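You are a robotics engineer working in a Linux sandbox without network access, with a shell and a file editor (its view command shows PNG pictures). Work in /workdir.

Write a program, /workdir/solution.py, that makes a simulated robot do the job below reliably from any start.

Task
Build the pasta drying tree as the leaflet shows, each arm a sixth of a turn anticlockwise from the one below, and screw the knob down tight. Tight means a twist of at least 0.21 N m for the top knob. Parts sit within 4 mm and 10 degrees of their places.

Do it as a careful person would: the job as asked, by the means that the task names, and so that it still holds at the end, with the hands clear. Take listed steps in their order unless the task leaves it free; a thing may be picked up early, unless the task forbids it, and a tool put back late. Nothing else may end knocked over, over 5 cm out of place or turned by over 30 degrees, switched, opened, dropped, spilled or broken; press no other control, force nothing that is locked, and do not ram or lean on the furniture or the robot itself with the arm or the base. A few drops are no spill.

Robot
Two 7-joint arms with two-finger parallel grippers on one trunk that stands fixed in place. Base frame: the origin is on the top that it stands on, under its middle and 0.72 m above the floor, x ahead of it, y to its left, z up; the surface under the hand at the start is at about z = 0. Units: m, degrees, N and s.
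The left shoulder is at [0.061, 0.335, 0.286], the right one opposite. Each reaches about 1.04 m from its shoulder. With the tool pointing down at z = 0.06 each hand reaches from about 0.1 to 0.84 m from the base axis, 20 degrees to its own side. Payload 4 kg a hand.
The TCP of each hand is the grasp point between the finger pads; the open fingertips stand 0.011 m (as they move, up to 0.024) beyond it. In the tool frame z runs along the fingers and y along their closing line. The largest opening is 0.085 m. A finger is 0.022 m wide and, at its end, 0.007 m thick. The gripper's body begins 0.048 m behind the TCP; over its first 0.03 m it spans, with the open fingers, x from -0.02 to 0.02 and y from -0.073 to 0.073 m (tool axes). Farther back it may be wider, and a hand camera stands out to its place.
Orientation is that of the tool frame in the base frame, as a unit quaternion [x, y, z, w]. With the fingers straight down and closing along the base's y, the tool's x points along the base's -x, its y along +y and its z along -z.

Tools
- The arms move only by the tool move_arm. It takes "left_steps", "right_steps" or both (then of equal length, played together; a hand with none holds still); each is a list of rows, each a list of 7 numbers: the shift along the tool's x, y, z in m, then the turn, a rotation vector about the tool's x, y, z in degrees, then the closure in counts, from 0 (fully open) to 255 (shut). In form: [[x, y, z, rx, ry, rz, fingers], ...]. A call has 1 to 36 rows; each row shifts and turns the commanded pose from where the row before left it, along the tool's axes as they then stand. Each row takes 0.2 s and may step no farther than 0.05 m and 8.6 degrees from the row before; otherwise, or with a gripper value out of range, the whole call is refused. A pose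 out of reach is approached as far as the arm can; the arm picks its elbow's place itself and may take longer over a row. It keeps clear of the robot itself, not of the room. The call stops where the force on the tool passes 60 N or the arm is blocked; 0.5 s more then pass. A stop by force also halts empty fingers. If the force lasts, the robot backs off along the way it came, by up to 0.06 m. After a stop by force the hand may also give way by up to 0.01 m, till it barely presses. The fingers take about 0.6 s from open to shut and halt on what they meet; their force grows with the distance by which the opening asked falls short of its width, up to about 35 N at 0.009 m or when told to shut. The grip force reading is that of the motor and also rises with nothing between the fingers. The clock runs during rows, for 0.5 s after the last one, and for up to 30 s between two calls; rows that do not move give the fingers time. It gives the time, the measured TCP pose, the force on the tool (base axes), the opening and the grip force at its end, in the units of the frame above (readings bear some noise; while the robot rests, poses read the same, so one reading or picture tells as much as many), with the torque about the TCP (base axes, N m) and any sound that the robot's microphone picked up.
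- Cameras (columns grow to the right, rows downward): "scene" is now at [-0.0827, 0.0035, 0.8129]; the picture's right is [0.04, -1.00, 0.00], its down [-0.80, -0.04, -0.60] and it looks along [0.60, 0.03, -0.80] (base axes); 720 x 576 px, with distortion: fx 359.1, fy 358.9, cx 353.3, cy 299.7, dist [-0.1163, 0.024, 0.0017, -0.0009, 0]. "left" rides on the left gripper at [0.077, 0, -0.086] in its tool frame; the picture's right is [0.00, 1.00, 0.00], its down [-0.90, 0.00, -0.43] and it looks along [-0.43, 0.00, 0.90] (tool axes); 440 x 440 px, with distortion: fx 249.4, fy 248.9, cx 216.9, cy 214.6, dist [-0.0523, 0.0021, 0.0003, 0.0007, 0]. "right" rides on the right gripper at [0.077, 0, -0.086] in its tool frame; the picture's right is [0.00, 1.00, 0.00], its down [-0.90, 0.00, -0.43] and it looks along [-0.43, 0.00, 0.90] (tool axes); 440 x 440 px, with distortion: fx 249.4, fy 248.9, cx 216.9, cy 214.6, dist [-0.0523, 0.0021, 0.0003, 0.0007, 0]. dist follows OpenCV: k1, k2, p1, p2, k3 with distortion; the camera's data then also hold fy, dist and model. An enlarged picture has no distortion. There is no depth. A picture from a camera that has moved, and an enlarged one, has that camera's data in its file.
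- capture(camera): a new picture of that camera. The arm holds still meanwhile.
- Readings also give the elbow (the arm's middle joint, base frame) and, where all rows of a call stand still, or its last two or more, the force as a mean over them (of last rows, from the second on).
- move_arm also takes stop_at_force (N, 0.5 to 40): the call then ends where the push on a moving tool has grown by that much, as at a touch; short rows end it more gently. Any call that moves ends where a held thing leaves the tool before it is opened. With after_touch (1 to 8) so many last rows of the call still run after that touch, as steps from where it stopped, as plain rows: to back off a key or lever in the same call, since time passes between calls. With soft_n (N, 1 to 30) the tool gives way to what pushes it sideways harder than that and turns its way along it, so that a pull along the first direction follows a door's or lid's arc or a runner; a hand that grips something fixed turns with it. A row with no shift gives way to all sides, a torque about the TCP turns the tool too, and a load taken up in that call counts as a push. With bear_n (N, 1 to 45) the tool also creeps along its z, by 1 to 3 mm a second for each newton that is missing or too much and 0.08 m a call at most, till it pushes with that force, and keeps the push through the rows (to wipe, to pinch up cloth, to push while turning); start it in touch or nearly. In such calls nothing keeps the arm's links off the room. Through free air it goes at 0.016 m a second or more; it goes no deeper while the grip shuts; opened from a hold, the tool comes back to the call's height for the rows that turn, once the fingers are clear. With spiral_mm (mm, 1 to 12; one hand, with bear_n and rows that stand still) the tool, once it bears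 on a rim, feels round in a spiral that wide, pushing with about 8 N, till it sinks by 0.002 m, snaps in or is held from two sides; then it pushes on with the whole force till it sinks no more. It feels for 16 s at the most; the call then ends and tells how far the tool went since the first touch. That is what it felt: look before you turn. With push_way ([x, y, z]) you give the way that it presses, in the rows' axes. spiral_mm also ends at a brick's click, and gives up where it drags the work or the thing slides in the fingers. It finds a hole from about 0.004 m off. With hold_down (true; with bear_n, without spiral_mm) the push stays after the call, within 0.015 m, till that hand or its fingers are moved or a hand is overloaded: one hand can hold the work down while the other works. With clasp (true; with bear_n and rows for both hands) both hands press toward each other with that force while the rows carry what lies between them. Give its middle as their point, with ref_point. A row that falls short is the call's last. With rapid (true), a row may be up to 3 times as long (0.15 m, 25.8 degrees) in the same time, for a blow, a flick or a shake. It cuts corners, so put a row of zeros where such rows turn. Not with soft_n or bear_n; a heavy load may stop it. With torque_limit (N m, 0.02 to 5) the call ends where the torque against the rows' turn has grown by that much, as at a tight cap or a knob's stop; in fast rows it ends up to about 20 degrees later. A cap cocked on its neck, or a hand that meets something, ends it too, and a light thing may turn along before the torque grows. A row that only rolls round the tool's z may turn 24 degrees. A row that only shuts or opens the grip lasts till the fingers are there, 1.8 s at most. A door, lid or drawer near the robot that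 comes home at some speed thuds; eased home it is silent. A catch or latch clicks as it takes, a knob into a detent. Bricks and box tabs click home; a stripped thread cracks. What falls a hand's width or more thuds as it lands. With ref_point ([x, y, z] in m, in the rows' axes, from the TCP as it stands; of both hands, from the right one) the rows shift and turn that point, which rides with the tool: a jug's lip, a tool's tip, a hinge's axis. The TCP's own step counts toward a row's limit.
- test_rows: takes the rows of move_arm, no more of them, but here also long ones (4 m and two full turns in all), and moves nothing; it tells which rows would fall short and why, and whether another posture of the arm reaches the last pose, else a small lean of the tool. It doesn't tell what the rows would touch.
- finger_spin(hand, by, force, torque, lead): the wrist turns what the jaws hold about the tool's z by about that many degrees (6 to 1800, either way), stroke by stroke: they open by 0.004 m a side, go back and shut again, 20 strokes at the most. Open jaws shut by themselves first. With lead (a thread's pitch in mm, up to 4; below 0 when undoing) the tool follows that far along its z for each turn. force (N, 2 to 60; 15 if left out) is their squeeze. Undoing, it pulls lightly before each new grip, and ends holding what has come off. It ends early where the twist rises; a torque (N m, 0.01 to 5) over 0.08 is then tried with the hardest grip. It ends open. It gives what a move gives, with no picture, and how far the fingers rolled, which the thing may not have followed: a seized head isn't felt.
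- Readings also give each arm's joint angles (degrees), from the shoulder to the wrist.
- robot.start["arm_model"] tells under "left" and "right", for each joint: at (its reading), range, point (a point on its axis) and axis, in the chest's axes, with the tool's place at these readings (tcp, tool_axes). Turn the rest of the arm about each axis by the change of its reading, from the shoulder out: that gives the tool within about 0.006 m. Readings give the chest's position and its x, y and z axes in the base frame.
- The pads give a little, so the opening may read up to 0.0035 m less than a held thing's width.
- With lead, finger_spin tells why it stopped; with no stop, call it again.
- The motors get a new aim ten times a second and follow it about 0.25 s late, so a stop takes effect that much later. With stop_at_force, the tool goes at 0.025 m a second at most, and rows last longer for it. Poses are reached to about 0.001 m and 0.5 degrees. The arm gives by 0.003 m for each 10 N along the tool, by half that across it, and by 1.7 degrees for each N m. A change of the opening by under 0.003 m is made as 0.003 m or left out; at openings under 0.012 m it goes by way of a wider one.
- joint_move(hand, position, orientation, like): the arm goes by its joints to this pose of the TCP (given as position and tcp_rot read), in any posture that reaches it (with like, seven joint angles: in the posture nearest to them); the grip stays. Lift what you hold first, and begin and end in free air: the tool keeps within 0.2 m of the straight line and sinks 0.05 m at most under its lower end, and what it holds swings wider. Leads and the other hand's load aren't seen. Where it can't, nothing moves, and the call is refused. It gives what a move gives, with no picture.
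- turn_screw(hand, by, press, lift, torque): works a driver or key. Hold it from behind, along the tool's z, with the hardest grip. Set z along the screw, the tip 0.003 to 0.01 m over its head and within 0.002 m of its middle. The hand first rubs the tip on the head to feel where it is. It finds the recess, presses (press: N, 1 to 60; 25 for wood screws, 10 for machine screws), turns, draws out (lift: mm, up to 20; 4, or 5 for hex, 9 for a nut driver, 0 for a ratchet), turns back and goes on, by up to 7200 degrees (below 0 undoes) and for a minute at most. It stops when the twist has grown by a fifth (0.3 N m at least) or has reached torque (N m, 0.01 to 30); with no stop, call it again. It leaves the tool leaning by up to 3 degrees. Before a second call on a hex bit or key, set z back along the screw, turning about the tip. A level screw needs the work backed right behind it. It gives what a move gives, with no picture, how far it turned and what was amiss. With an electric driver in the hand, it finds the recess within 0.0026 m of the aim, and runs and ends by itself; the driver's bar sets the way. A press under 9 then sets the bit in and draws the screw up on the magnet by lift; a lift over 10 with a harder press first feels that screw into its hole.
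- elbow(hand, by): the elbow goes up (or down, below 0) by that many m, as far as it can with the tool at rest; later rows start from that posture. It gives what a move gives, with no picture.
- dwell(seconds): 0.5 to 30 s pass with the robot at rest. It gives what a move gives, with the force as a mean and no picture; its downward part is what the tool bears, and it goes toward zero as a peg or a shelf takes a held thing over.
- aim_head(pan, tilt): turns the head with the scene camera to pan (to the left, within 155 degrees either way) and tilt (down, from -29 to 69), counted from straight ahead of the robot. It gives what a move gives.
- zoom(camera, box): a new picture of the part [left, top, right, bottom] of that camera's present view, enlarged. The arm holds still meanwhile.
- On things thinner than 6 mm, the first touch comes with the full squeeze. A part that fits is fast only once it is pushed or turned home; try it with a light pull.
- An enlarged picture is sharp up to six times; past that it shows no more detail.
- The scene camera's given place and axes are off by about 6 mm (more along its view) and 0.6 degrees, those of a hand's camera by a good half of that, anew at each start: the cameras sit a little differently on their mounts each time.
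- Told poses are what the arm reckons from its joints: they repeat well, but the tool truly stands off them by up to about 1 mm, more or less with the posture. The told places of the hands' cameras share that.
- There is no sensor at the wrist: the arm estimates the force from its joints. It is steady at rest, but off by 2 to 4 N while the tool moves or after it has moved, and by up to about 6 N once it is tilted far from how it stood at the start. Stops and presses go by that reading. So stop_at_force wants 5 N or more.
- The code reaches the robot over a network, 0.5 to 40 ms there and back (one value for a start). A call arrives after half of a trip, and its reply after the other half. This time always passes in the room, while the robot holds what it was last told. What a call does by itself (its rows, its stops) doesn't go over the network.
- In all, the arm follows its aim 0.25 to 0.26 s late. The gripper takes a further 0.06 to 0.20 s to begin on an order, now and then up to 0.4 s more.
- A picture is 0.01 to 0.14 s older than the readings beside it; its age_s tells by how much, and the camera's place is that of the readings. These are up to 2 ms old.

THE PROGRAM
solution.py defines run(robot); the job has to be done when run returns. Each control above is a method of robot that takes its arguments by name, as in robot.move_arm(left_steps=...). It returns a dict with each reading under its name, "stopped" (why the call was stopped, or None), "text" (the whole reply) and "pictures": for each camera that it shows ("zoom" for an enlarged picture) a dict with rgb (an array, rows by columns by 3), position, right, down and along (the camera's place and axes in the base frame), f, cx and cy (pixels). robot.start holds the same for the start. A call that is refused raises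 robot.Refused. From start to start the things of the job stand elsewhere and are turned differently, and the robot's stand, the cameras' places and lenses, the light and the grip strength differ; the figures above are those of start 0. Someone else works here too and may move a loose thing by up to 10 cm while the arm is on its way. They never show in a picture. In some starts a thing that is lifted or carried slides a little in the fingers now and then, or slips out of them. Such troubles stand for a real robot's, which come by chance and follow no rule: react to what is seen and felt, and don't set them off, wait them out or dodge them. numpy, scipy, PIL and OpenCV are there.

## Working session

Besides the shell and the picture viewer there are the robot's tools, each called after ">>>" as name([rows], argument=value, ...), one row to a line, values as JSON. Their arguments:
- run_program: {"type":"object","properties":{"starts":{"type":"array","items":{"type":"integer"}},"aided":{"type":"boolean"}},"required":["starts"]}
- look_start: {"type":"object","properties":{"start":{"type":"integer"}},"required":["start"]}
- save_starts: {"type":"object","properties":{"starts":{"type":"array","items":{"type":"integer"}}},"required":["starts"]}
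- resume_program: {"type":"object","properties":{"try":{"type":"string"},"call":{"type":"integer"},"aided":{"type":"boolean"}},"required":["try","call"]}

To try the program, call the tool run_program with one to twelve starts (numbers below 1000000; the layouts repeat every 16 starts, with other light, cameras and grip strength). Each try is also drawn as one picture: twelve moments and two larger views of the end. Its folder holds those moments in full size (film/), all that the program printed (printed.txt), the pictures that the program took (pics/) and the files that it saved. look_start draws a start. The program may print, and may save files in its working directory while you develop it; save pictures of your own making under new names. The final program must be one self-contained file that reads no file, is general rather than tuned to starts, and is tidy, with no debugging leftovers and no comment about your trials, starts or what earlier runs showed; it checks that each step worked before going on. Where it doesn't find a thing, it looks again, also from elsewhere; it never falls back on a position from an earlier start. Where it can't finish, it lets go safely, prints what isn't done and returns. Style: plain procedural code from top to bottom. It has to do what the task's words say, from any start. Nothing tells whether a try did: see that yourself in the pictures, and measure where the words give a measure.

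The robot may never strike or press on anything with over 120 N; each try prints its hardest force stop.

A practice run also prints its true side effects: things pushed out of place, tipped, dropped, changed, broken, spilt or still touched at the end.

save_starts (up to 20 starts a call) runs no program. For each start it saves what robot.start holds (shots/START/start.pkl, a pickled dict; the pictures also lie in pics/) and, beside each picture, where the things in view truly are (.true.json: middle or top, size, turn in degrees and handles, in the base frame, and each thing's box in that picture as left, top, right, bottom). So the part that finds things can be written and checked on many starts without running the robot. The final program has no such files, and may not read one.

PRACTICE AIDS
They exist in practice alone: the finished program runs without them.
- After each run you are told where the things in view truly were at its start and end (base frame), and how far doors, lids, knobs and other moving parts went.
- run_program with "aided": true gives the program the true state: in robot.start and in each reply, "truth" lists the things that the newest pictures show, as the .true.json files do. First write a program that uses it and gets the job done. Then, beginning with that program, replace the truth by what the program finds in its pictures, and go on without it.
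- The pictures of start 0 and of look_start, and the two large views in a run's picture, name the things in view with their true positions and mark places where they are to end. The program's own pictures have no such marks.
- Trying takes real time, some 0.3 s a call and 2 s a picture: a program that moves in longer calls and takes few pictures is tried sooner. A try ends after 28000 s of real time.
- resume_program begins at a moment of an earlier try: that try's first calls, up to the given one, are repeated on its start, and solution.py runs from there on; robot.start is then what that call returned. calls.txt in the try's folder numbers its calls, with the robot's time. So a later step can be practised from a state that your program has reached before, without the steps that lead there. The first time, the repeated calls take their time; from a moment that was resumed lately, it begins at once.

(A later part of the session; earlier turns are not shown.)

```bash
cd /workdir && cat src/g_job.py
```

```text
# ---------------------------------------------------------------- gripping

ROD = turn(Y, 90)
ALL_ROUND = np.arange(0, 360, 15)
SIDEWAYS = (-105, -90, -75, 75, 90, 105)
HEX_ROUND = np.arange(0, 360, 30)
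PEG_IN_VIEW = (-78, -66, -88, -55)
# A grip: its width; the sections that it may close on; its azimuths (None for any) and tilts from the
# section's axis; where the section's middle lies on the pads, across them and back from their tips.
# A part's first grip is the one to fit it with: the camera sees part and seat together and the hand
# stays clear of the tree. The others serve to pick it up and pass it to the other hand.
GRIPS = {
    "column": [(0.030, shift(z=[0.058, 0.05, 0.066]), None, PEG_IN_VIEW, 0, 0.008),
               (0.030, shift(z=[0.1, 0.015]), None, SIDEWAYS, 0, 0.008)],
    "spindle": [(0.013, shift(z=[0.062, 0.05, 0.075]), HEX_ROUND, PEG_IN_VIEW, 0, 0.008),
                (0.013, shift(z=[0.11, 0.09, 0.14]), HEX_ROUND, SIDEWAYS, 0, 0.006)],
    "arm": [(0.028, [np.eye(4), FLIP], (0, 180, 10, -10, 170, 190, 20, -20, 160, 200), (52,), -0.0066, 0.0036),
            (0.010, ROD @ shift(z=[0.1, 0.085, 0.125, 0.06]), None, SIDEWAYS, 0, 0.0048),
            (0.028, shift(z=[0.004]), (0, 180, 20, -20, 160, 200), (0,), 0, 0.0022)],
    "ring": [(0.025, [np.eye(4), FLIP], None, (52,), -0.0066, 0.0036),
             (0.025, [np.eye(4)], None, (0, 180, 20, -20, 160, -160, 90, -90, 60, -60, 120, -120), 0, 0.005),
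             (0.025, shift(z=[0.004]), None, (0,), 0, 0.0022)],
    "knob": [(0.032, shift(z=[0.013, 0.02, 0.029]), None, (0,), 0, 0.007),
             (0.032, shift(z=[0.03]), None, (90, -90, 65, -65, 115, -115), 0, 0.007),
             (0.025, shift(z=[0.006]), None, (180, 160, -160, 90, -90, 115, -115), 0, 0.007)],
}
SLACKS = (0.016, 0.009)    # how much wider than a part the fingers come up to it
BACK = shift(z=-0.08)      # from here the camera looks at a part before the hand moves in
ABOVE_KNOB = shift(z=-0.022)


def paths_of(*poses):
    return np.stack(np.broadcast_arrays(*poses), -3).reshape(-1, len(poses), 4, 4)


def grips(grip, part):
    """The tool poses of a grip in the part's frame, each with a cost that grows down the grip's lists."""
    width, sections, azimuths, tilts, across, back = grip
    poses, costs = [], []
    for k, section in enumerate(sections):
        up = (part @ section)[2]
        turns = np.degrees(np.arctan2(up[1], up[0])) + ALL_ROUND if azimuths is None else np.array(azimuths)
        azimuth, rank = grid(turns, np.arange(len(tilts)))
        poses.append(section @ pointing(azimuth, np.array(tilts)[rank]) @ shift(-across, 0, back - fingertip(width)))
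        costs.append(0.2 * k + 0.15 * rank)
    return np.concatenate(poses), np.concatenate(costs)


def regrip(grip, part, wanted):
    """The grip's tool pose, for the part where it is now, that is most like the pose wanted."""
    kind_of_turn = grip[2]
    poses = grips((*grip[:2], np.arange(0, 360, 1) if kind_of_turn is None else kind_of_turn, *grip[3:]), part)[0]
    tools = part @ poses
    unlike = norm((tools - wanted)[:, :3, :3], axis=(1, 2)) + 10 * norm((tools - wanted)[:, :3, 3], axis=1)
    return tools[unlike.argmin()]


def next_seat():
    """The pose in which the next part ends, but for its turn about the axis."""
    return world["built"][0]["pose"] @ shift(z=STEPS[len(world["built"]) - 1][1])


def spindle_tip():
    return world["built"][0]["pose"][2, 3] + 0.290


def right_way_up(kind, held):
    """Rings and arms are alike on both faces; the face toward the hand is taken as their top."""
    return held @ FLIP if kind in ("ring", "arm") and held[2, 2] > 0 else held


def fitting_path(kind, held, goal):
    """The tool's poses for fitting a part: looking at the seat, over it, half way, seated, drawn back."""
    seated = goal @ inv(held)
    if kind in ("column", "spindle"):
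        rise, aside = 0.03, shift(z=0.008)
    else:
        rise = spindle_tip() - goal[..., 2, 3] + (0.004 if kind == "knob" else 0.011)
        ahead = unit(seated[..., :3, 0] * [1, 1, 0])
        side = goal[..., :3, 1] if kind == "arm" else np.cross(Z, ahead)
        side = side * np.where((side * ahead).sum(-1, keepdims=True) < 0, -1, 1)
        aside = pose(place=0.008 * Z - 0.035 * ahead - (0 if kind == "knob" else 0.024) * side)
    over = shift(z=rise) @ seated
    drawn_back = seated @ (ABOVE_KNOB if kind == "knob" else shift(z=-0.07))
    return paths_of(aside @ over, over, shift(z=rise / 2) @ seated, seated, drawn_back)


def plan_fitting(hand, kind, held, things, start=None):
    """The cheapest way for a hand to fit a part held like this: cost, goal and joint angles."""
    held = right_way_up(kind, held)
    spins = ALL_ROUND if kind in ("ring", "knob") else np.arange(0, 360, 60)
    lower_arms = [p for p in world["built"] if p["kind"] == "arm"]
    if kind == "arm" and lower_arms:
        spins = np.array([heading(lower_arms[-1]["pose"]) + 60 - heading(next_seat())])
    goals = next_seat() @ turn(Z, spins)
    q, cost = options(hand, fitting_path(kind, held, goals), WIDTH[kind] + SLACKS[1], things, 0.001, start=start)
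    return cost.min(), goals[cost.argmin()], q[cost.argmin()]


def fits_from(kind, held):
    """Whether a part sits in the fingers nearly enough as the fitting grip has it."""
    T = inv(right_way_up(kind, held))
    tilt = np.degrees(np.arctan2(T[2, 0], -T[2, 2]))
    if abs(T[2, 1]) > 0.2:
        return False
    if kind in ("column", "spindle"):
        return -95 < tilt < -45 and 0.035 < T[2, 3] < 0.1
    if kind == "knob":
        return abs(tilt) < 6 and norm(held[:2, 3]) < 0.005
    return 46 < tilt < 75 and norm(held[:3, 3] - [-0.005, 0, 0.02]) < 0.009


def onward_costs(hand, kind, poses, things):
    """For tool poses in a part's frame, the cost of fitting the part with that grip."""
    known, costs = {}, []
    for T in poses:
        held = right_way_up(kind, inv(T))
        key = tuple(np.round(inv(held)[2] if kind in ("ring", "knob") else held.ravel(), 3))
        if key not in known:
            known[key] = plan_fitting(hand, kind, held, things)[0]
        costs.append(known[key])
    return np.array(costs)


def plan_pick(part, grip, slack):
    """The cheapest way to pick a part up with a grip: cost, hand, tool pose and joint angles."""
    kind, things = part["kind"], obstacles(part)
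    poses, extra = grips(grip, part["pose"])
    tools = part["pose"] @ poses
    usable = (tools[:, 2, 2] < -0.5) & (abs(tools[:, 2, 1]) < 0.27)
    usable[usable] = hand_room(tools[usable], grip[0], things[:0]) > 0
    poses, tools, extra = poses[usable], tools[usable], extra[usable] + 25 * tools[usable, 2, 1] ** 2
    for T in world["misses"]:
        extra += 5 * np.exp(-norm((tools - T)[:, :3, :3], axis=(1, 2)) ** 2 - (norm((tools - T)[:, :3, 3], axis=1) / 0.03) ** 2)
    best = (np.inf,)
    for hand in HANDS if usable.any() else ():
        q, cost = options(hand, paths_of(tools @ BACK, tools, shift(z=0.09) @ tools), grip[0] + slack, things,
                          0.0005, start=joints(hand))
        cost += extra
        some = np.argsort(cost)[:min(np.isfinite(cost).sum(), 8)]
        if grip is GRIPS[kind][0]:
            cost[some] += onward_costs(hand, kind, poses[some], things)
        elif (hand == "left") != (kind == "ring"):
            cost[some] += 3
        for i in some:
            if cost[i] < best[0]:
                best = (cost[i], hand, tools[i], q[i])
    return best


def close_on(hand, kind, part, grip, target):
    """Moves the open hand in on a part and shuts it."""
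    ready, gap = tool(hand), arms[hand]["asked"]
    settle(hand, target @ shift(z=-0.025))
    glide(hand, target, stop_at_force=10)
    if apart(tool(hand), target)[0] > 0.004:
        glide(hand, ready)
        raise Setback(f"the fingers ran into something at the {kind}")
    set_fingers(hand, SHUT)
    if not max(grip[0] - 0.009, 0.005) < opening(hand) < grip[0] + 0.004:
        set_fingers(hand, max(gap, opening(hand) + 0.004))
        glide(hand, ready)
        raise Setback(f"the fingers did not close on the {kind}")
    arms[hand]["load"] = dict(kind=kind, held=inv(tool(hand)) @ part, gap=opening(hand))


def let_go(hand, slack=SLACKS[0], back=0.07):
    set_fingers(hand, max(opening(hand), arms[hand]["load"]["gap"]) + slack)
    arms[hand]["load"] = None
    glide(hand, tool(hand) @ shift(z=-back), step=0.02)


def holds(hand):
    return opening(hand) > max(arms[hand]["load"]["gap"] - 0.005, 0.004)


def check_load(hand, view=None):
    """Measures how the part sits in the fingers; gives the score of that."""
    load = arms[hand]["load"]
    kind, expected = load["kind"], tool(hand) @ load["held"]
    if opening(hand) < 0.004:
        raise Setback(f"the {kind} has slipped out of the fingers")
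    pads = tool(hand) @ shift(z=0.018)
    view = view or close_up(hand, (pads[:3, 3] + expected[:3, 3]) / 2, 0.05)
    spins = (0, -12, 12, 25) if kind in ("column", "spindle") else (0,)
    found, score = search(view, SHAPES[kind], expected @ turn(Z, spins), 0.005, FREE)
    if score < 0.55:
        swung = pads @ turn(Y, np.arange(-42, 43, 6)) @ inv(pads) @ expected
        found, score = max((found, score), search(view, SHAPES[kind], swung, 0.02, FREE), key=lambda f: f[1])
    if score > 0.35:
        load["held"] = inv(tool(hand)) @ found
    return score


def look_again(hand, part, target):
    """Measures anew, from close by, how a part lies that a hand is about to pick up."""
    kind, T = part["kind"], part["pose"]
    middle = T @ MIDDLES[kind]
    if kind in LONG:
        view = close_up(hand, (middle[:3, 3] + target[:3, 3]) / 2, 0.09)
        candidates = [(kind, middle @ turn(X, [0, -20, 20]) @ inv(MIDDLES[kind]))]
    else:
        view = close_up(hand, middle[:3, 3], 0.045)
        candidates = [(kind, T[None])] + resting_at(shift(*middle[:2, 3]), [kind])
    score, _, T = identify(view, candidates, 0.012)
    if score < 0.42:
        raise Setback(f"the {kind} is not where it was")
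    part["pose"] = T


def pick(kind):
    """Picks up a part of this kind, if it can with the grip that fits it; tells by which hand."""
    parts = sorted((p for p in world["loose"] if p["kind"] == kind),
                   key=lambda p: (misses(p), norm(p["pose"][:2, 3] - next_seat()[:2, 3])))
    choices = [(part, grip, slack) for part in parts for grip in GRIPS[kind] for slack in SLACKS]
    plans = ((choice, plan_pick(*choice)) for choice in choices)
    choice, plan = next(((c, p) for c, p in plans if p[0] < 25), (None, None))
    if not plan:
        for part in parts:
            doubt(part["pose"][:3, 3])
        raise Setback(f"no {kind} is within reach" if parts else f"no {kind} is to be found")
    (part, grip, slack), (_, hand, planned, q) = choice, plan
    set_fingers(hand, grip[0] + slack)
    before = part["pose"]
    try:
        travel(hand, planned @ BACK, q)
        look_again(hand, part, planned)
        target = regrip(grip, part["pose"], pose(place=(part["pose"] - before)[:3, 3]) @ planned)
        if hand_room(target[None], opening(hand), obstacles(part))[0] > -0.0015 and apart(target, planned)[1] < 20:
            close_on(hand, kind, part["pose"], grip, target)
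            world["loose"] = [p for p in world["loose"] if p is not part]
            settle(hand, shift(z=0.09) @ tool(hand))
    except Setback:
        world["misses"].append(planned)
        doubt(planned[:3, 3])
        raise
    if not arms[hand]["load"]:
        raise Setback(f"the {kind} lies otherwise than it seemed")
    if grip is GRIPS[kind][0]:
        check_load(hand)
    return hand


def put_down(hand):
    """Lays what a hand holds on a free spot of the table, turned so that it lies as low as it can."""
    kind, held, body = arms[hand]["load"]["kind"], arms[hand]["load"]["held"], load_of(hand)
    x, y, azimuth, tilt = grid(np.arange(-0.15, 0.11, 0.05), np.arange(-0.5, 0.51, 0.05), np.arange(0, 360, 45),
                               np.arange(-60, 61, 4))
    tools = pose(place=world["middle"] + np.column_stack([x, y, 0 * x])) @ pointing(azimuth, tilt)
    tools = tools[norm(tools[:, :2, 3] - tool(hand)[:2, 3], axis=1) < 0.35]
    points = carry(tools, body[:, :3])
    under = support(points, -0.015)
    gaps = (points[..., 2] - body[:, 3] - under).min(1)
    costs = 500 * ((points[..., 2] - under).mean(1) - gaps) + 1000 * np.ptp(under, axis=1)
    tools, things = shift(z=-gaps) @ tools, np.vstack([obstacles(), body_of(OTHER[hand])])
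    for some in np.array_split(np.argsort(costs)[:4000], 40):
        free = hand_room(shift(z=0.03) @ tools[some], opening(hand), things + [0, 0, 0.03, 0], body) > 0.025
        paths = paths_of(shift(z=0.08) @ tools[some], shift(z=0.003) @ tools[some], tools[some] @ BACK)[free]
        q, cost = options(hand, paths, opening(hand) + SLACKS[0], things, 0.0, start=joints(hand)) if free.any() else (0, [np.inf])
        if np.isfinite(min(cost)):
            path = paths[np.argmin(cost)]
            travel(hand, path[0], q[np.argmin(cost)])
            glide(hand, shift(z=-0.006) @ path[1], step=0.01, stop_at_force=7)
            let_go(hand)
            doubt(path[1, :3, 3])
            return
    raise Setback(f"there is no free spot for the {kind}")


def shell_of(hand, slack=0.0):
    """A hand as it stands now, as close-set balls."""
    shell = hand_balls(opening(hand) + slack, 0.004)
    return balls(carry(tool(hand), shell[:, :3]), shell[:, 3])


def plan_meeting(giver, grip):
    """Where the other hand can take the giver's part: cost, both tool poses and both sets of joint angles."""
    taker, load = OTHER[giver], arms[giver]["load"]
    kind, holding = load["kind"], inv(load["held"])
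    poses, extra = grips(grip, tool(giver) @ load["held"])
    room = hand_room(shift(z=1) @ tool(giver) @ load["held"] @ poses, grip[0] + SLACKS[1], shell_of(giver, SLACKS[1]) + [0, 0, 1, 0])
    poses, extra = poses[room > 0.003], (extra + 100 * np.maximum(0.02 - room, 0))[room > 0.003]
    if grip is GRIPS[kind][0]:
        extra += onward_costs(taker, kind, poses, obstacles())
    poses, extra = poses[np.isfinite(extra)], extra[np.isfinite(extra)]
    if not len(poses):
        return (np.inf,)
    count = 3000
    which = dice.integers(len(poses), size=count)
    places = world["middle"] * [1, 1, 0] + dice.uniform([-0.1, -0.4, 0.14], [0.15, 0.4, 0.4], (count, 3))
    parts = pose(Rotation.from_quat(dice.normal(size=(count, 4))).as_matrix(), places)
    gives, takes = parts @ holding, parts @ poses[which]
    paths = {giver: paths_of(gives, gives @ BACK), taker: paths_of(takes @ BACK, takes)}
    cost = extra[which] + 4 * places[:, 2] + 1.5 * (gives[:, 2, 2] + takes[:, 2, 2])
    some = np.flatnonzero((gives[:, 2, 2] < 0.3) & (takes[:, 2, 2] < 0.3))
    for hand in HANDS:
        q, awkward = postures(hand, paths[hand][some])
        cost[some] += (awkward + abs(q[:, :, 0] - joints(hand)).max(-1) / 70).min(1)
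        some = some[np.isfinite(cost[some])]
    things = obstacles()
    for i in some[np.argsort(cost[some])][:80]:
        give, clear = options(giver, paths[giver][[i]], opening(giver), things, 0.04, load_of(giver), joints(giver))
        if np.isfinite(clear[0]):
            links = balls(link_points(forward(giver, give[0, 0])[1]), LINK_RADII)
            take, clear = options(taker, paths[taker][[i]], grip[0], np.vstack([things, links]), 0.04, None, joints(taker))
            if np.isfinite(clear[0]):
                return cost[i], gives[i], takes[i], give[0], take[0]
    return (np.inf,)


def hand_over(giver):
    """Passes a part to the other hand, if it can into the grip that fits it; tells that hand."""
    taker, kind = OTHER[giver], arms[giver]["load"]["kind"]
    for grip in GRIPS[kind]:
        plan = plan_meeting(giver, grip)
        if np.isfinite(plan[0]):
            break
    else:
        raise Setback(f"the hands can't meet to pass the {kind}")
    _, gives, takes, giver_joints, taker_joints = plan
    wanted = inv(gives) @ takes
    travel(giver, gives, giver_joints)
    set_fingers(taker, grip[0] + SLACKS[0])
    travel(taker, tool(giver) @ wanted @ BACK, taker_joints)
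    target, reach = tool(giver) @ wanted, 0.09 if kind in LONG else 0.045
    if check_load(giver, close_up(taker, (2 * target[:3, 3] + tool(giver)[:3, 3]) / 3, reach)) < 0.35:
        raise Setback(f"the {kind} can't be made out in the other hand")
    part = tool(giver) @ arms[giver]["load"]["held"]
    found = regrip(grip, part, target)
    distance, angle = apart(found, target)
    if distance > 0.025 or angle > 20 or hand_room(found[None], opening(taker), shell_of(giver))[0] < 0:
        raise Setback(f"the {kind} has shifted in the fingers")
    close_on(taker, kind, part, grip, found)
    let_go(giver)
    check_load(taker)
    return taker


# ---------------------------------------------------------------- fitting

def move_tree(change):
    for part in world["built"]:
        part["pose"] = change @ part["pose"]


def sight_seat(hand, kind, goal):
    """Sees the held part and its seat in one picture; gives the goal as corrected by it, and the pose to aim at."""
    below, held = world["built"][-1], tool(hand) @ arms[hand]["load"]["held"]
    if kind in ("column", "spindle"):
        view = close_up(hand, held[:3, 3] - 0.012 * Z, 0.042)
        seen, score = search(view, SHAPES[below["kind"]], below["pose"][None], 0.01, (0.003, 0.0015, 0.7, 4))
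        mouth = carry(seen, np.array([[0, 0, 0.115 * (kind == "spindle")]]))[0]
    else:
        spindle = world["built"][2]["pose"]
        view = close_up(hand, (held[:3, 3] + carry(spindle, 0.165 * Z[None])[0]) / 2, 0.045)
        seen, score = search(view, SHAPES["tip"], spindle[None], 0.012, (0.004, 0.0007, 0.5, 3))
        mouth = carry(seen, 0.17 * Z[None])[0]
    if score < 0.35:
        world["tree in doubt"] = True
        raise Setback(f"the seat of the {kind} can't be made out")
    if check_load(hand, view) < 0.35 or not fits_from(kind, arms[hand]["load"]["held"]):
        raise Setback(f"the {kind} has shifted in the fingers")
    spin = wrap(heading(seen) - heading(goal), 60) * (kind not in ("ring", "knob"))
    found = upright([*mouth[:2], goal[2, 3]], heading(goal) + spin * (kind == "column"))
    move_tree(found @ inv(goal))
    return found, found @ turn(Z, spin / 2 * (kind != "column"))


def lower(hand, aim):
    """Lowers the held part to its seat; tells how high over the seat it came to rest."""
    held = arms[hand]["load"]["held"]
    for height in (max((tool(hand) @ held)[2, 3] - aim[2, 3] - 0.03, 0), -0.002):
        if not holds(hand) or glide(hand, shift(z=height) @ aim @ inv(held), step=0.005, stop_at_force=9):
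            break
    return (tool(hand) @ held)[2, 3] - aim[2, 3]


def darker_than_below(view, T):
    """Whether the wall of a ring at T is darker than that of the hub under it, which has much the same outline."""
    eye = (inv(T) @ view["pose"])[:3, 3]
    angle, height = grid(np.degrees(np.arctan2(eye[1], eye[0])) + np.arange(-40, 41, 10), [-0.003, 0, 0.003])
    walls = [(T @ turn(Z, angle) @ shift(radius, 0, height - drop))[:, :3, 3] for radius, drop in ((0.0125, 0), (0.014, 0.014))]
    ring, hub = (np.median(sample(view["smooth"], project(view, wall)[None])[..., 1]) for wall in walls)
    return ring < 0.72 * hub


def look_on_tree(hand, kind, aim, heights):
    """Looks for a part on the tree, at these heights over its seat; gives its pose or None."""
    view = close_up(hand, aim[:3, 3] + np.mean(heights) * Z, 0.04 + np.ptp(heights) / 2)
    outer = [s for s in SHAPES[kind] if not s["hole"] and "peg" not in s]
    fits = [search(v, outer, shift(z=heights) @ aim, radius, (0.002, 0.003, 5, 8))
            for v in (view, halved(view)) for radius in (0.002, 0.007)]
    for found, score in sorted(fits, key=lambda f: -f[1]):
        near = norm(found[:2, 3] - aim[:2, 3]) < 0.01
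        if near and score > 0.5 and (kind != "ring" or found[2, 3] > aim[2, 3] + 0.006 or darker_than_below(view, found)):
            return found
    return None


def confirm_last():
    """Looks at the tree from both sides for the part fitted last; takes it off the list if it is not there."""
    kind, seat = world["built"][-1]["kind"], world["built"][-1]["pose"]
    for side in (1, -1):
        try:
            hand = hover(seat[:3, 3], 0.12, (50, 35, 65), side * np.arange(30, 151, 30))
        except Setback:
            continue
        found = look_on_tree(hand, kind, seat, np.array([0, 0.003, 0.006]))
        if found is not None and found[2, 3] - seat[2, 3] < 0.008:
            return
    world["built"].pop()
    doubt(seat[:3, 3])
    raise Setback(f"the {kind} is not on its seat")


def fit_part(hand, goal, q):
    """Puts the held part on its seat and lets go of it, but for the knob; gives its pose and whether it is seen there."""
    load = arms[hand]["load"]
    kind = load["kind"]
    load["held"] = right_way_up(kind, load["held"])
    travel(hand, fitting_path(kind, load["held"], goal)[0, 0], q)
    goal, aim = sight_seat(hand, kind, goal)
    _, over, _, seated, drawn_back = fitting_path(kind, load["held"], aim)[0]
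    rise = over[2, 3] - seated[2, 3]
    try:
        settle(hand, over)
    except Setback:
        if holds(hand):
            raise
    for _ in range(3):
        rest = lower(hand, aim)
        if holds(hand) and rest > max(rise - 0.027, 0.008):
            glide(hand, over, step=0.01)
            raise Setback(f"the {kind} does not go on")
        if holds(hand) and kind == "knob":
            return goal, True
        let_go(hand, SLACKS[1], norm(drawn_back[:3, 3] - seated[:3, 3]))
        found = look_on_tree(hand, kind, aim, np.arange(max(rest, 0), max(rest - 0.04, -0.001), -0.006))
        if found is None:
            glide(hand, drawn_back)
            found = look_on_tree(hand, kind, aim, np.arange(0, np.clip(rest, 0.001, 0.05), 0.006))
        if found is None:
            break
        if found[2, 3] - goal[2, 3] < 0.006 and kind != "knob":
            return goal, True
        target = regrip(GRIPS[kind][0], found, shift(z=found[2, 3] - goal[2, 3]) @ seated)
        glide(hand, target @ inv(seated) @ drawn_back)
        close_on(hand, kind, found, GRIPS[kind][0], target)
    if arms[hand]["load"]:
        glide(hand, over, step=0.01)
        raise Setback(f"the {kind} does not go down to its seat")
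    return goal, False


def add_next_part():
    """Gets the next part into the grip that fits it, and fits it."""
    kind = STEPS[len(world["built"]) - 1][0]
    hand = next((h for h in HANDS if arms[h]["load"]), None) or pick(kind)
    for _ in range(4):
        held = arms[hand]["load"]["held"]
        if fits_from(kind, held):
            cost, goal, q = plan_fitting(hand, kind, held, obstacles(), joints(hand))
            if np.isfinite(cost):
                goal, seen = fit_part(hand, goal, q)
                world["built"].append(dict(kind=kind, pose=goal))
                return None if seen else confirm_last()
        hand = hand_over(hand)
    raise Setback(f"neither hand can fit the {kind}")
```

```bash
cd /workdir && cat src/h_top.py src/dev.py src/dev2.py src/e9.py off.py lv2.py rep.py
```

```text
# ---------------------------------------------------------------- the knob

def spin_knob(hand, by, torque):
    """Turns the knob with the fingers, clockwise by that many degrees; tells whether the torque was reached."""
    reply = note(now["robot"].finger_spin(hand=hand, by=by, force=15, torque=torque, lead=1 if by > 0 else -1))
    arms[hand].update(aim=None, asked=opening(hand), load=None)
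    return "rose to the torque" in (reply["stopped"] or "")


def see_knob(hand):
    """The knob's pose on the spindle, as a hand over it sees it."""
    found = look_on_tree(hand, "knob", world["built"][-1]["pose"], np.array([0, 0.003, 0.006]))
    if found is None:
        confirm_last()
        raise Setback("the knob can't be made out from above")
    return found


def grip_knob():
    """Takes hold of the knob on the spindle from above; tells with which hand."""
    knob, grip = world["built"][-1], GRIPS["knob"][0]
    tools = knob["pose"] @ grips(grip, knob["pose"])[0][:len(ALL_ROUND)]
    paths = paths_of(tools @ ABOVE_KNOB, tools)
    plans = {hand: options(hand, paths, OPEN, obstacles(knob), 0.001, start=joints(hand)) for hand in HANDS}
    hand = min(HANDS, key=lambda h: plans[h][1].min())
    q, cost = plans[hand]
    if not np.isfinite(cost.min()):
        raise Setback("no hand reaches the knob")
    set_fingers(hand, OPEN)
    travel(hand, paths[cost.argmin(), 0], q[cost.argmin()])
    found = upright(see_knob(hand)[:3, 3], heading(knob["pose"]))
    set_fingers(hand, grip[0] + SLACKS[0])
    close_on(hand, "knob", found, grip, found @ inv(knob["pose"]) @ tools[cost.argmin()])
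    return hand


def leave_knob(hand):
    arms[hand]["load"] = None
    set_fingers(hand, OPEN)
    glide(hand, tool(hand) @ ABOVE_KNOB, step=0.02)


def screw_knob():
    """Screws the knob down till the twist is well over what is asked, and sees that it is down."""
    cocked = False
    for _ in range(3):
        hand = next((h for h in HANDS if arms[h]["load"]), None) or grip_knob()
        if cocked:
            spin_knob(hand, -540, 0.4)
        tight = any(spin_knob(hand, 1080, 0.25) for _ in range(4))
        if tight:
            spin_knob(hand, 90, 0.31)
        leave_knob(hand)
        cocked = tight and see_knob(hand)[2, 3] - world["built"][-1]["pose"][2, 3] > 0.003
        if tight and not cocked:
            world["tight"] = True
            return
    raise Setback("the knob does not screw down tight")


def arm_offsets():
    """How far each drying arm that shows from above is turned from its place."""
    view = whole_view(hover(world["built"][-1]["pose"][:3, 3], 0.13))
    offsets = []
    for part in world["built"][3:-1:2]:
        guesses = part["pose"] @ turn(Z, np.arange(-15, 16, 1.5))
        T, score = search(view, SHAPES["arm"][2:], guesses, 0.002, (0.001, 0.002, 0.5, 10))
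        if score > 0.5 and unhidden(view, carry(T, np.outer([0.06, 0.11, 0.16], X))).all():
            offsets.append(wrap(heading(T) - heading(part["pose"])))
    return offsets


def true_up():
    """Tightening takes up the play of the hexagons; this turns the tree back to the middle of it."""
    for _ in range(3):
        offsets = arm_offsets()
        off = (max(offsets) + min(offsets)) / 2 if len(offsets) > 1 else 0
        if not 2.5 < abs(off) < 15:
            return
        hand = grip_knob()
        rows = [[0, 0, 0, 0, 0, float(off) / 8, counts(SHUT)]] * 8
        note(now["robot"].move_arm(**{hand + "_steps": rows}, torque_limit=0.1))
        arms[hand]["aim"] = None
        leave_knob(hand)


# ---------------------------------------------------------------- the job

def get_bearings():
    """Calibrates the hands' cameras and finds the layout, from other places if need be."""
    for tries_left in range(3, -1, -1):
        try:
            for hand in HANDS:
                calibrate(hand)
            return find_layout()
        except Setback:
            if not tries_left:
                raise
            for hand, outward in zip(HANDS, (0.07, -0.07)):
                glide(hand, shift(y=outward, z=0.03) @ tool(hand) @ turn(Z, 25))


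def find_tree():
    """Finds out whether the foot still stands where it did."""
    place = world["built"][0]["pose"][:3, 3]
    if len(world["built"]) == 1:
        world["built"].clear()
        return doubt(place)
    view = whole_view(hover(place * [1, 1, 0], 0.45))
    colour, marks, yaws, least = LOOKS[0][:4]
    for vote, mark in scan([view], colour, marks, yaws, place, 0.15, 0.0025, robot_balls())[:1]:
        if vote > least and norm(mark[:2, 3] - place[:2]) > 0.008:
            move_tree(shift(*(mark[:2, 3] - place[:2])))


def take_stock():
    """Finds out what the hands still hold, and where all the other parts are."""
    for hand in HANDS:
        if arms[hand]["load"]:
            set_fingers(hand, SHUT)
            arms[hand]["load"]["gap"] = opening(hand)
            if not holds(hand):
                arms[hand]["load"] = None
                doubt(tool(hand)[:3, 3])
        get_clear(hand)
    if world.pop("tree in doubt", False):
        find_tree()
    survey()
    if not world["built"]:
        raise Setback("the foot is not to be found")


def empty_hands():
    for hand in HANDS:
        if arms[hand]["load"] and holds(hand):
            put_down(hand)


def persist(step):
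    """Tries a step till it works, taking stock after each setback."""
    for setbacks in range(9):
        world["setbacks"] = setbacks
        try:
            if setbacks or not world["built"]:
                take_stock()
            if setbacks in (4, 7):
                empty_hands()
                survey()
            return step()
        except Setback as setback:
            print(f"Setback: {setback}.")
            last = setback
    raise last


def clear_away():
    """Lays down what the hands hold and takes them away from the tree."""
    for hand in HANDS:
        try:
            get_clear(hand)
            if arms[hand]["load"]:
                put_down(hand)
            if world["built"]:
                tree = np.vstack([bulk(part["kind"], part["pose"]) for part in world["built"]])
                make_way(hand, tree + [0, 0, 0, 0.04])
        except Setback as setback:
            print(f"The {hand} hand stays where it is: {setback}.")


def run(robot):
    now["robot"] = robot
    note(robot.start)
    learn_arms(robot.start)
    world.update(loose=[], built=[], misses=[], doubts=[], setbacks=0, tight=False)
    try:
        get_bearings()
        while not world["tight"]:
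            persist(add_next_part if len(world["built"]) <= len(STEPS) else screw_knob)
        persist(true_up)
        print("The tree is built and its knob is tight.")
    except Setback as setback:
        left = [kind for kind, _ in STEPS[max(len(world["built"]) - 1, 0):]]
        print(f"Not done, because {setback}. Still to fit: {', '.join(left) or 'nothing'}. "
              f"The knob is {'' if world['tight'] else 'not '}tight.")
    if "fixed" in world:
        clear_away()
# ======== development aids
import pickle, time, copy, os
np.set_printoptions(precision=4, suppress=True, linewidth=200, legacy='1.25')
LOG = []; STATES = {}; CALLS = []
class Proxy:
    def __init__(s, robot, first=0):
        s.robot = robot; s.start = robot.start; s.Refused = robot.Refused; now['calls'] = first
    def __getattr__(s, name):
        def call(**k):
            STATES[now['calls']] = pickle.dumps((world, arms, s.start if not STATES else None))
            try: r = getattr(s.robot, name)(**k)
            except s.Refused as e:
                trace('refused', name, str(e)[:100]); CALLS.append((None, name, k, str(e))); raise
            now['calls'] += 1
            if r.get('truth'): now['truth'] = r['truth']
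            CALLS.append((now['calls'], name, k, {a: b for a, b in r.items() if a != 'pictures'}))
            for l in r.get('text', '').split('\n'):
                if any(w in l.lower() for w in ('sound', 'thud', 'heard', 'click', 'crack', 'microphone')): trace('SOUND', l[:150], [x for x in r if 'sound' in x])
            if r.get('stopped') and 'as much as was asked' not in r['stopped']: trace('STOP', name, r['stopped'][:150])
            return r
        return call
def resume(robot):
    """Restores the state of an earlier try if this run was resumed from one."""
    if robot.start['time'] < 0.2 or not os.path.exists('/workdir/resume.txt'): return None
    run, call = open('/workdir/resume.txt').read().split()
    S = pickle.load(open(f'/workdir/runs/{run}/states.pkl', 'rb'))
    w, a, _ = pickle.loads(S[int(call)]); world.update(w); arms.update(a)
    p = Proxy(robot, int(call)); p.start = pickle.loads(S[min(S)])[2]
    now['robot'] = p; note(robot.start)
    if 'readings' not in now: now['readings'] = p.move_arm(left_steps=[[0] * 6 + [counts(arms['left']['asked'])]])
    return p
_zoom = zoom
def zoom(camera, box):
    v = _zoom(camera, box); v['id'] = len(LOG)
    LOG.append({k: v[k] for k in ('rgb', 'hand', 'told', 'pose', 'f', 'centre', 'hands')}); LOG[-1].update(fits=[], time=now['readings']['time'], truth=now.get('truth'), call=now.get('calls'))
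    return v
def kind_of(shape):
    return next((k for k, s in SHAPES.items() if s is shape), None)
_search = search
def search(v, shape, guesses, radius, give):
    T, s = _search(v, shape, guesses, radius, give)
    if 'id' in v: LOG[v['id']]['fits'].append(dict(kind=kind_of(shape), T=T, score=s, guesses=guesses, radius=radius, give=give))
    return T, s
def say(hand, tag=''):
    r = now['readings']
    extra = [l for l in r['text'].split('\n') if l and not l.startswith(('left_', 'right_', 'chest', 'head', 'time', 'left joints', 'right joints'))]
    print(f"  [{now.get('calls')}] {r['time']}", tag, hand, r[hand + '_position'], 'F', r[hand + '_force'], 'M', r[hand + '_torque'], 'gap', r[hand + '_finger_gap'], r['stopped'] or '', extra or '')
def lean(T): return np.degrees(np.arccos(np.clip(T[..., 2, 2], -1, 1)))
def show(T):
    return '%s lean %.1f head %.1f' % ((T[:3, 3] * 1000).round(1), lean(T), heading(T))
def save():
    pickle.dump(LOG, open('log.pkl', 'wb')); pickle.dump(STATES, open('states.pkl', 'wb')); pickle.dump(CALLS, open('calls.pkl', 'wb'))

# ======== development wrappers
import traceback
def trace(*a): TRACE.write(' '.join(str(x) for x in (f"[{now.get('calls')} {now['readings']['time']:.0f}]",)+a)+'\n'); TRACE.flush()
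TRACE=open('trace.txt','w')
def wrapfn(name,after):
    f=globals()[name]
    def g(*a,**k):
        try: r=f(*a,**k)
        except Setback as e:
            if not getattr(e,'told',0): trace('!!',name,e); e.told=1
            raise
        t=after(r,*a,**k)
        if t: trace(name,t)
        return r
    globals()[name]=g
def _ident(r,view,c,radius):
    LOG[view['id']]['fits'].append(dict(kind=r[1],T=r[2],score=r[0])); LOG[view['id']].update(cands=c,radius=radius,mats=list(world['mats']),built=copy.deepcopy(world['built']),wood=world['wood'])
    return '#%d %.2f %s %s'%(view['id'],r[0],r[1],show(r[2]) if r[1] else '')
wrapfn('identify',_ident)
wrapfn('hover',lambda r,spot,*a:'%s %s'%(r,spot.round(2)))
wrapfn('close_on',lambda r,h,k,p,g,t:'%s %s grip %d gap %.4f toolz %s F %s'%(h,k,[x is g for x in GRIPS[k]].index(True),opening(h),t[:3,2].round(2),now['readings'][h+'_force']))
wrapfn('check_load',lambda r,h,v=None:'#%d %s %.2f %s'%(len(LOG)-1,h,r,show(inv(arms[h]['load']['held']))))
wrapfn('sight_seat',lambda r,h,k,g:'#%d %s tip %.2f moved %s aim %.1f'%(len(LOG)-1,k,LOG[-1]['fits'][0]['score'],show(inv(g)@r[0]),heading(r[1])-heading(r[0])))
wrapfn('lower',lambda r,h,a:'%s rest %.1f gap %.4f F %s %s'%(h,r*1000,opening(h),now['readings'][h+'_force'],(now['readings']['stopped'] or '')[:60]))
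wrapfn('look_on_tree',lambda r,h,k,a,hs:'#%d %s %.2f %s'%(len(LOG)-1,k,max(f['score'] for f in LOG[-1]['fits']),None if r is None else show(inv(a)@r)))
wrapfn('spin_knob',lambda r,h,by,tq:'%s %s %s'%(by,tq,[l for l in now['readings']['text'].split('\n') if l.startswith(('fingers','stopped','strokes'))]))
wrapfn('arm_offsets',lambda r:'#%d %s'%(len(LOG)-1,np.round(r,1)))
wrapfn('add_next_part',lambda r:'=== %d %s cpu %d'%(len(world['built'])-1,world['built'][-1]['kind'],time.process_time()))
for n in ('put_down','confirm_last','find_tree','hand_over','survey'): wrapfn(n,lambda r,*a:'done')
for n in ('pick','travel','fit_part','screw_knob','settle'): wrapfn(n,lambda r,*a:None)
_run=run
def run(robot):
    try:
        if resume(robot):
            try:
                world.update(tight=world.get('tight',False)); take_stock()
                while not world['tight']: persist(add_next_part if len(world['built'])<=len(STEPS) else screw_knob)
                persist(true_up)
            except Setback as e: print('Not done',e)
            clear_away()
        else: _run(Proxy(robot))
    except Exception: print(traceback.format_exc()[-900:])
    finally: save()

def things():
    T={}
    for cam in ('scene',*HANDS):
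        whole_view(cam); t=now['truth']; t=t['things'] if isinstance(t,dict) else t
        for x in t: T[(x['name'],tuple(np.round(x['centre'],3)))]=x
    return T
NAME={'arm':'drying arm','ring':'spacer ring','knob':'top knob','column':'wooden column','spindle':'hex spindle'}
def run(robot):
    import random
    rnd=random.Random(int(robot.start['left_position'][0]*1e4))
    now['robot']=Proxy(robot); note(robot.start); learn_arms(robot.start)
    world.update(loose=[], built=[], misses=[], doubts=[], setbacks=0, tight=False)
    try:
        get_bearings(); take_stock()
        seen={}; seen.update(things())
        for it,kind in enumerate(['column','spindle','knob','arm','ring']*2+['arm','ring']*7):
            try:
                world['misses']=[]
                if not any(p['kind']==kind for p in world['loose']): continue
                hand=pick(kind); seen.update(things())
                x,y,z=rnd.uniform(-.15,.08),rnd.uniform(-.3,.3),rnd.choice([.12,.2,.3,.4])
                az=np.arange(0,360,20); T=tool(hand); c=(T@arms[hand]['load']['held']@MIDDLES[kind])[:3,3]
                P=(pose(place=world['middle']*[1,1,0]+[x,y,z])@turn(Z,az)@pose(place=-c)@T)[:,None]
                q,cost=options(hand,P,opening(hand),obstacles(),.02,load_of(hand),joints(hand))
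                if np.isfinite(cost.min()): travel(hand,P[cost.argmin(),0],q[cost.argmin()])
                c=(tool(hand)@arms[hand]['load']['held']@MIDDLES[kind])[:3,3]; seen.update(things())
                set_fingers(hand,OPEN); arms[hand]['load']=None; note(now['robot'].dwell(seconds=4))
                def fresh():
                    A=things(); return A,[np.array(k[1]) for k in A if k[0]==NAME[kind] and k[1][2]<.08 and all(norm(np.array(k[1])-o[1])>.004 for o in seen if o[0]==k[0])]
                A,new=fresh()
                if not new: hover(c*[1,1,0],.4); A,new=fresh()
                seen.update(A)
                if not new: trace('DROP',kind,(c-world['middle']).round(2),'LOST'); continue
                p=max(new,key=lambda p:norm(p-c)) if len(new)==1 else min(new,key=lambda p:norm(p-c))
                doubt(p); doubt(c); world['hints']=[]; 
                for s in [p]+([c] if norm((p-c)[:2])>.1 else []): look_over(hover(s*[1,1,0]))
                world['doubts']=[]
                d=min([norm((q['pose']@MIDDLES[kind])[:2,3]-p[:2]) for q in world['loose'] if q['kind']==kind],default=9)
                trace('DROP',kind,(c-world['middle']).round(2),'moved %.2f'%norm((p-c)[:2]),len(new),'z',p[2],'found %.3f'%d,'#',len(LOG))
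            except Setback as e:
                trace('FAIL',kind,e)
                for h in HANDS:
                    if arms[h]['load']: set_fingers(h,OPEN); arms[h]['load']=None
                    get_clear(h)
                world['hints']=[]
                for s in world['doubts'][:2]:
                    try: look_over(hover(s*[1,1,0]))
                    except Setback: pass
                world['doubts']=[]
    except Exception: print(traceback.format_exc()[-900:])
    finally: save()
# offline helpers
import pickle,json,glob,sys,types
def load(*extra):
    return ''.join(open('/workdir/src/'+f).read() for f in ('a_base.py','b_shapes.py','c_kin.py','d_plan.py','e_vision.py','f_find.py')+extra)
def start_of(n): return pickle.load(open(f'/workdir/shots/{n}/start.pkl','rb'))
def at_call(g,run,call):
    """restore program state into namespace g just before call+1"""
    C=pickle.load(open(f'/workdir/runs/{run}/calls.pkl','rb')); S=pickle.load(open(f'/workdir/runs/{run}/states.pkl','rb'))
    st=pickle.loads(S[min(S)])[2]; w,a,_=pickle.loads(S[call]); g['world'].clear(); g['world'].update(w); g['arms'].update(a)
    r=[c[3] for c in C if c[0] and c[0]<=call and 'left_position' in c[3]]
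    g['now']['readings']=r[-1] if r else st
    g['now']['robot']=types.SimpleNamespace(start=st)
    return C,st
def calls(run,a,b,hand=None):
    for c in pickle.load(open(f'/workdir/runs/{run}/calls.pkl','rb')):
        if c[0] and a<=c[0]<=b:
            h=hand or c[2].get('hand') or c[2].get('camera') or ('left' if 'left_steps' in c[2] else 'right')
            r=c[3]; print(c[0],c[1],h,r.get('time',''),r.get(h+'_position',''),r.get(h+'_finger_gap',''),r.get(h+'_force',''),(r.get('stopped') or '')[:70])
# lv2.py cols scale run:id ... ; draws fits (kind None -> given kind by @kind)
import sys,pickle
from lv import *
ims=[];lab=[];C={}
for a in sys.argv[3:]:
    a,_,kd=a.partition('@'); r,i=a.split(':')
    if r not in C: C[r]=pickle.load(open(f'runs/{r}/log.pkl','rb'))
    l=C[r][int(i)]; im=l['rgb'].copy(); t=a[4:]
    for k,f in enumerate(l['fits']):
        kk=f['kind'] or kd
        if kk and kk!='-' and kd!='-' and f['T'] is not None: draw(l,kk,f['T'],im,[(255,0,0),(0,255,0),(255,0,255)][k%3]); t+=' %s %.2f'%(kk[:3],f['score'])
    ims.append(im); lab.append(t)
mont(ims,int(sys.argv[1]),'tmp/a.png',float(sys.argv[2]),lab)
def rep(f,a,b,n=1):
    p='/workdir/src/'+f; s=open(p).read(); assert s.count(a)>=1,(f,a); assert n!=1 or s.count(a)==1,('many',f,a); open(p,'w').write(s.replace(a,b))
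def repdef(f,name,new):
    import re
    p='/workdir/src/'+f; s=open(p).read(); m=re.search(r'^def %s\(.*?(?=^\S|\Z)'%name,s,re.S|re.M); assert m,name
    old=m.group(0); tail=old[len(old.rstrip('\n')):]
    open(p,'w').write(s[:m.start()]+new.strip('\n')+tail+s[m.end():])
```

```bash
cd /workdir && ls runs | tail -30 && ls runs/019* && cat slides.py | head -30 && cat fake.py | head -60
```

```text
015_start2
015_start3
015_start4
015_start5
015_start6
015_start7
016_start1
016_start12
016_start13
016_start6
017_start17
017_start22
017_start28
017_start29
018_start32
018_start33
018_start38
018_start45
019_start34
019_start35
019_start36
019_start37
019_start38
019_start39
019_start44
019_start45
020_start48
020_start50
020_start52
020_start56
runs/019_start34:
calls.pkl
calls.txt
film
film.png
log.pkl
pics
printed.txt
solution.py
states.pkl
trace.txt

runs/019_start35:
calls.pkl
calls.txt
film
film.png
log.pkl
pics
printed.txt
solution.py
states.pkl
trace.txt

runs/019_start36:
calls.pkl
calls.txt
film
film.png
log.pkl
pics
printed.txt
solution.py
states.pkl
trace.txt

runs/019_start37:
calls.pkl
calls.txt
film
film.png
log.pkl
pics
printed.txt
solution.py
states.pkl
trace.txt

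runs/019_start38:
calls.pkl
calls.txt
film
film.png
log.pkl
pics
printed.txt
solution.py
states.pkl
trace.txt

runs/019_start39:
calls.pkl
calls.txt
film
film.png
log.pkl
pics
printed.txt
solution.py
states.pkl
trace.txt

runs/019_start44:
calls.pkl
calls.txt
film
film.png
log.pkl
pics
printed.txt
solution.py
states.pkl
trace.txt

runs/019_start45:
calls.pkl
calls.txt
film
film.png
log.pkl
pics
printed.txt
solution.py
states.pkl
trace.txt
import sys,re; sys.path.insert(0,'/workdir')
from off import *
exec(load('g_job.py','h_top.py'))
np.set_printoptions(precision=1,suppress=True,linewidth=200)
for run in sorted(sum([glob.glob('runs/'+a+'*') for a in sys.argv[1:]],[])):
    if not glob.glob(run+'/calls.pkl'): continue
    C=[c for c in pickle.load(open(run+'/calls.pkl','rb')) if c[0]]; S=pickle.load(open(run+'/states.pkl','rb'))
    prev={h:None for h in HANDS}; t=0; t0={}; n=0
    for c in C[:-1]:
        t=c[3].get('time',t)
        w,a,_=pickle.loads(S[c[0]])
        if 'left the tool' in (c[3].get('stopped') or ''):
            h='left' if '(left' in c[3]['stopped'] else 'right'
            if prev[h]: print(run[5:],c[0],'OUT',prev[h]['kind'],'gap %.4f'%prev[h]['gap'],'after %.0f s'%(t-t0[h]),c[3][h+'_position'],'off',(np.array(c[3][h+'_position'])-w['middle'])*100)
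        for h in HANDS:
            l=a.get(h,{}).get('load')
            if l and not prev[h]: t0[h]=t; n+=1
            if l and prev[h] and l['kind']==prev[h]['kind']:
                A,B=prev[h]['held'],l['held']; k=l['kind']
                d=(B-A)[:3,3]*1000; ang=np.degrees(np.arccos(min(1,abs(A[:3,2]@B[:3,2]))))
                if norm(d)>2.8 or ang>6: print(run[5:],c[0],'slide',k,'gap %.4f'%l['gap'],d,'%.0f deg'%ang,'after %.0f s'%(t-t0[h]))
            prev[h]=l
    print(run[5:],n,'holds')
# kinematic stand-in for the robot, for planning checks
class Fake:
    class Refused(Exception): pass
    def __init__(s,start):
        s.start=start; s.r={k:v for k,v in start.items() if k not in('pictures',)}; s.r['text']=''; s.r['stopped']=None; s.n=0; s.warn=[]
    def put(s,h,q,T):
        s.r=dict(s.r); s.r[h+'_joint angles']=list(q); s.r[h+'_position']=T[:3,3].round(4).tolist(); s.r[h+'_tcp_rot']=Rotation.from_matrix(T[:3,:3]).as_quat().tolist()
    def joint_move(s,hand,position,orientation,like):
        s.r['time']+=round(abs(np.array(like)-joints(hand)).max()/20+.6,1)
        s.put(hand,like,pose(Rotation.from_quat(orientation).as_matrix(),position)); return s.r
    def move_arm(s,left_steps=None,right_steps=None,**how):
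        h,rows=('left',left_steps) if left_steps else ('right',right_steps)
        T=tool(h); q=joints(h)
        for r in rows: T=T@nudge(np.array([*r[:3],*np.radians(r[3:6])]))
        q=exact(h,q,T)
        if spare(h,q)<3: print('   !!! limit',h,q.round())
        s.put(h,q,T); s.r['time']+=round(.5+.2*len(rows),1)
        g=(1-rows[-1][6]/255)*.085
        s.r[h+'_finger_gap']=max(g,s.width) if g<.001 else g
        return s.r
```

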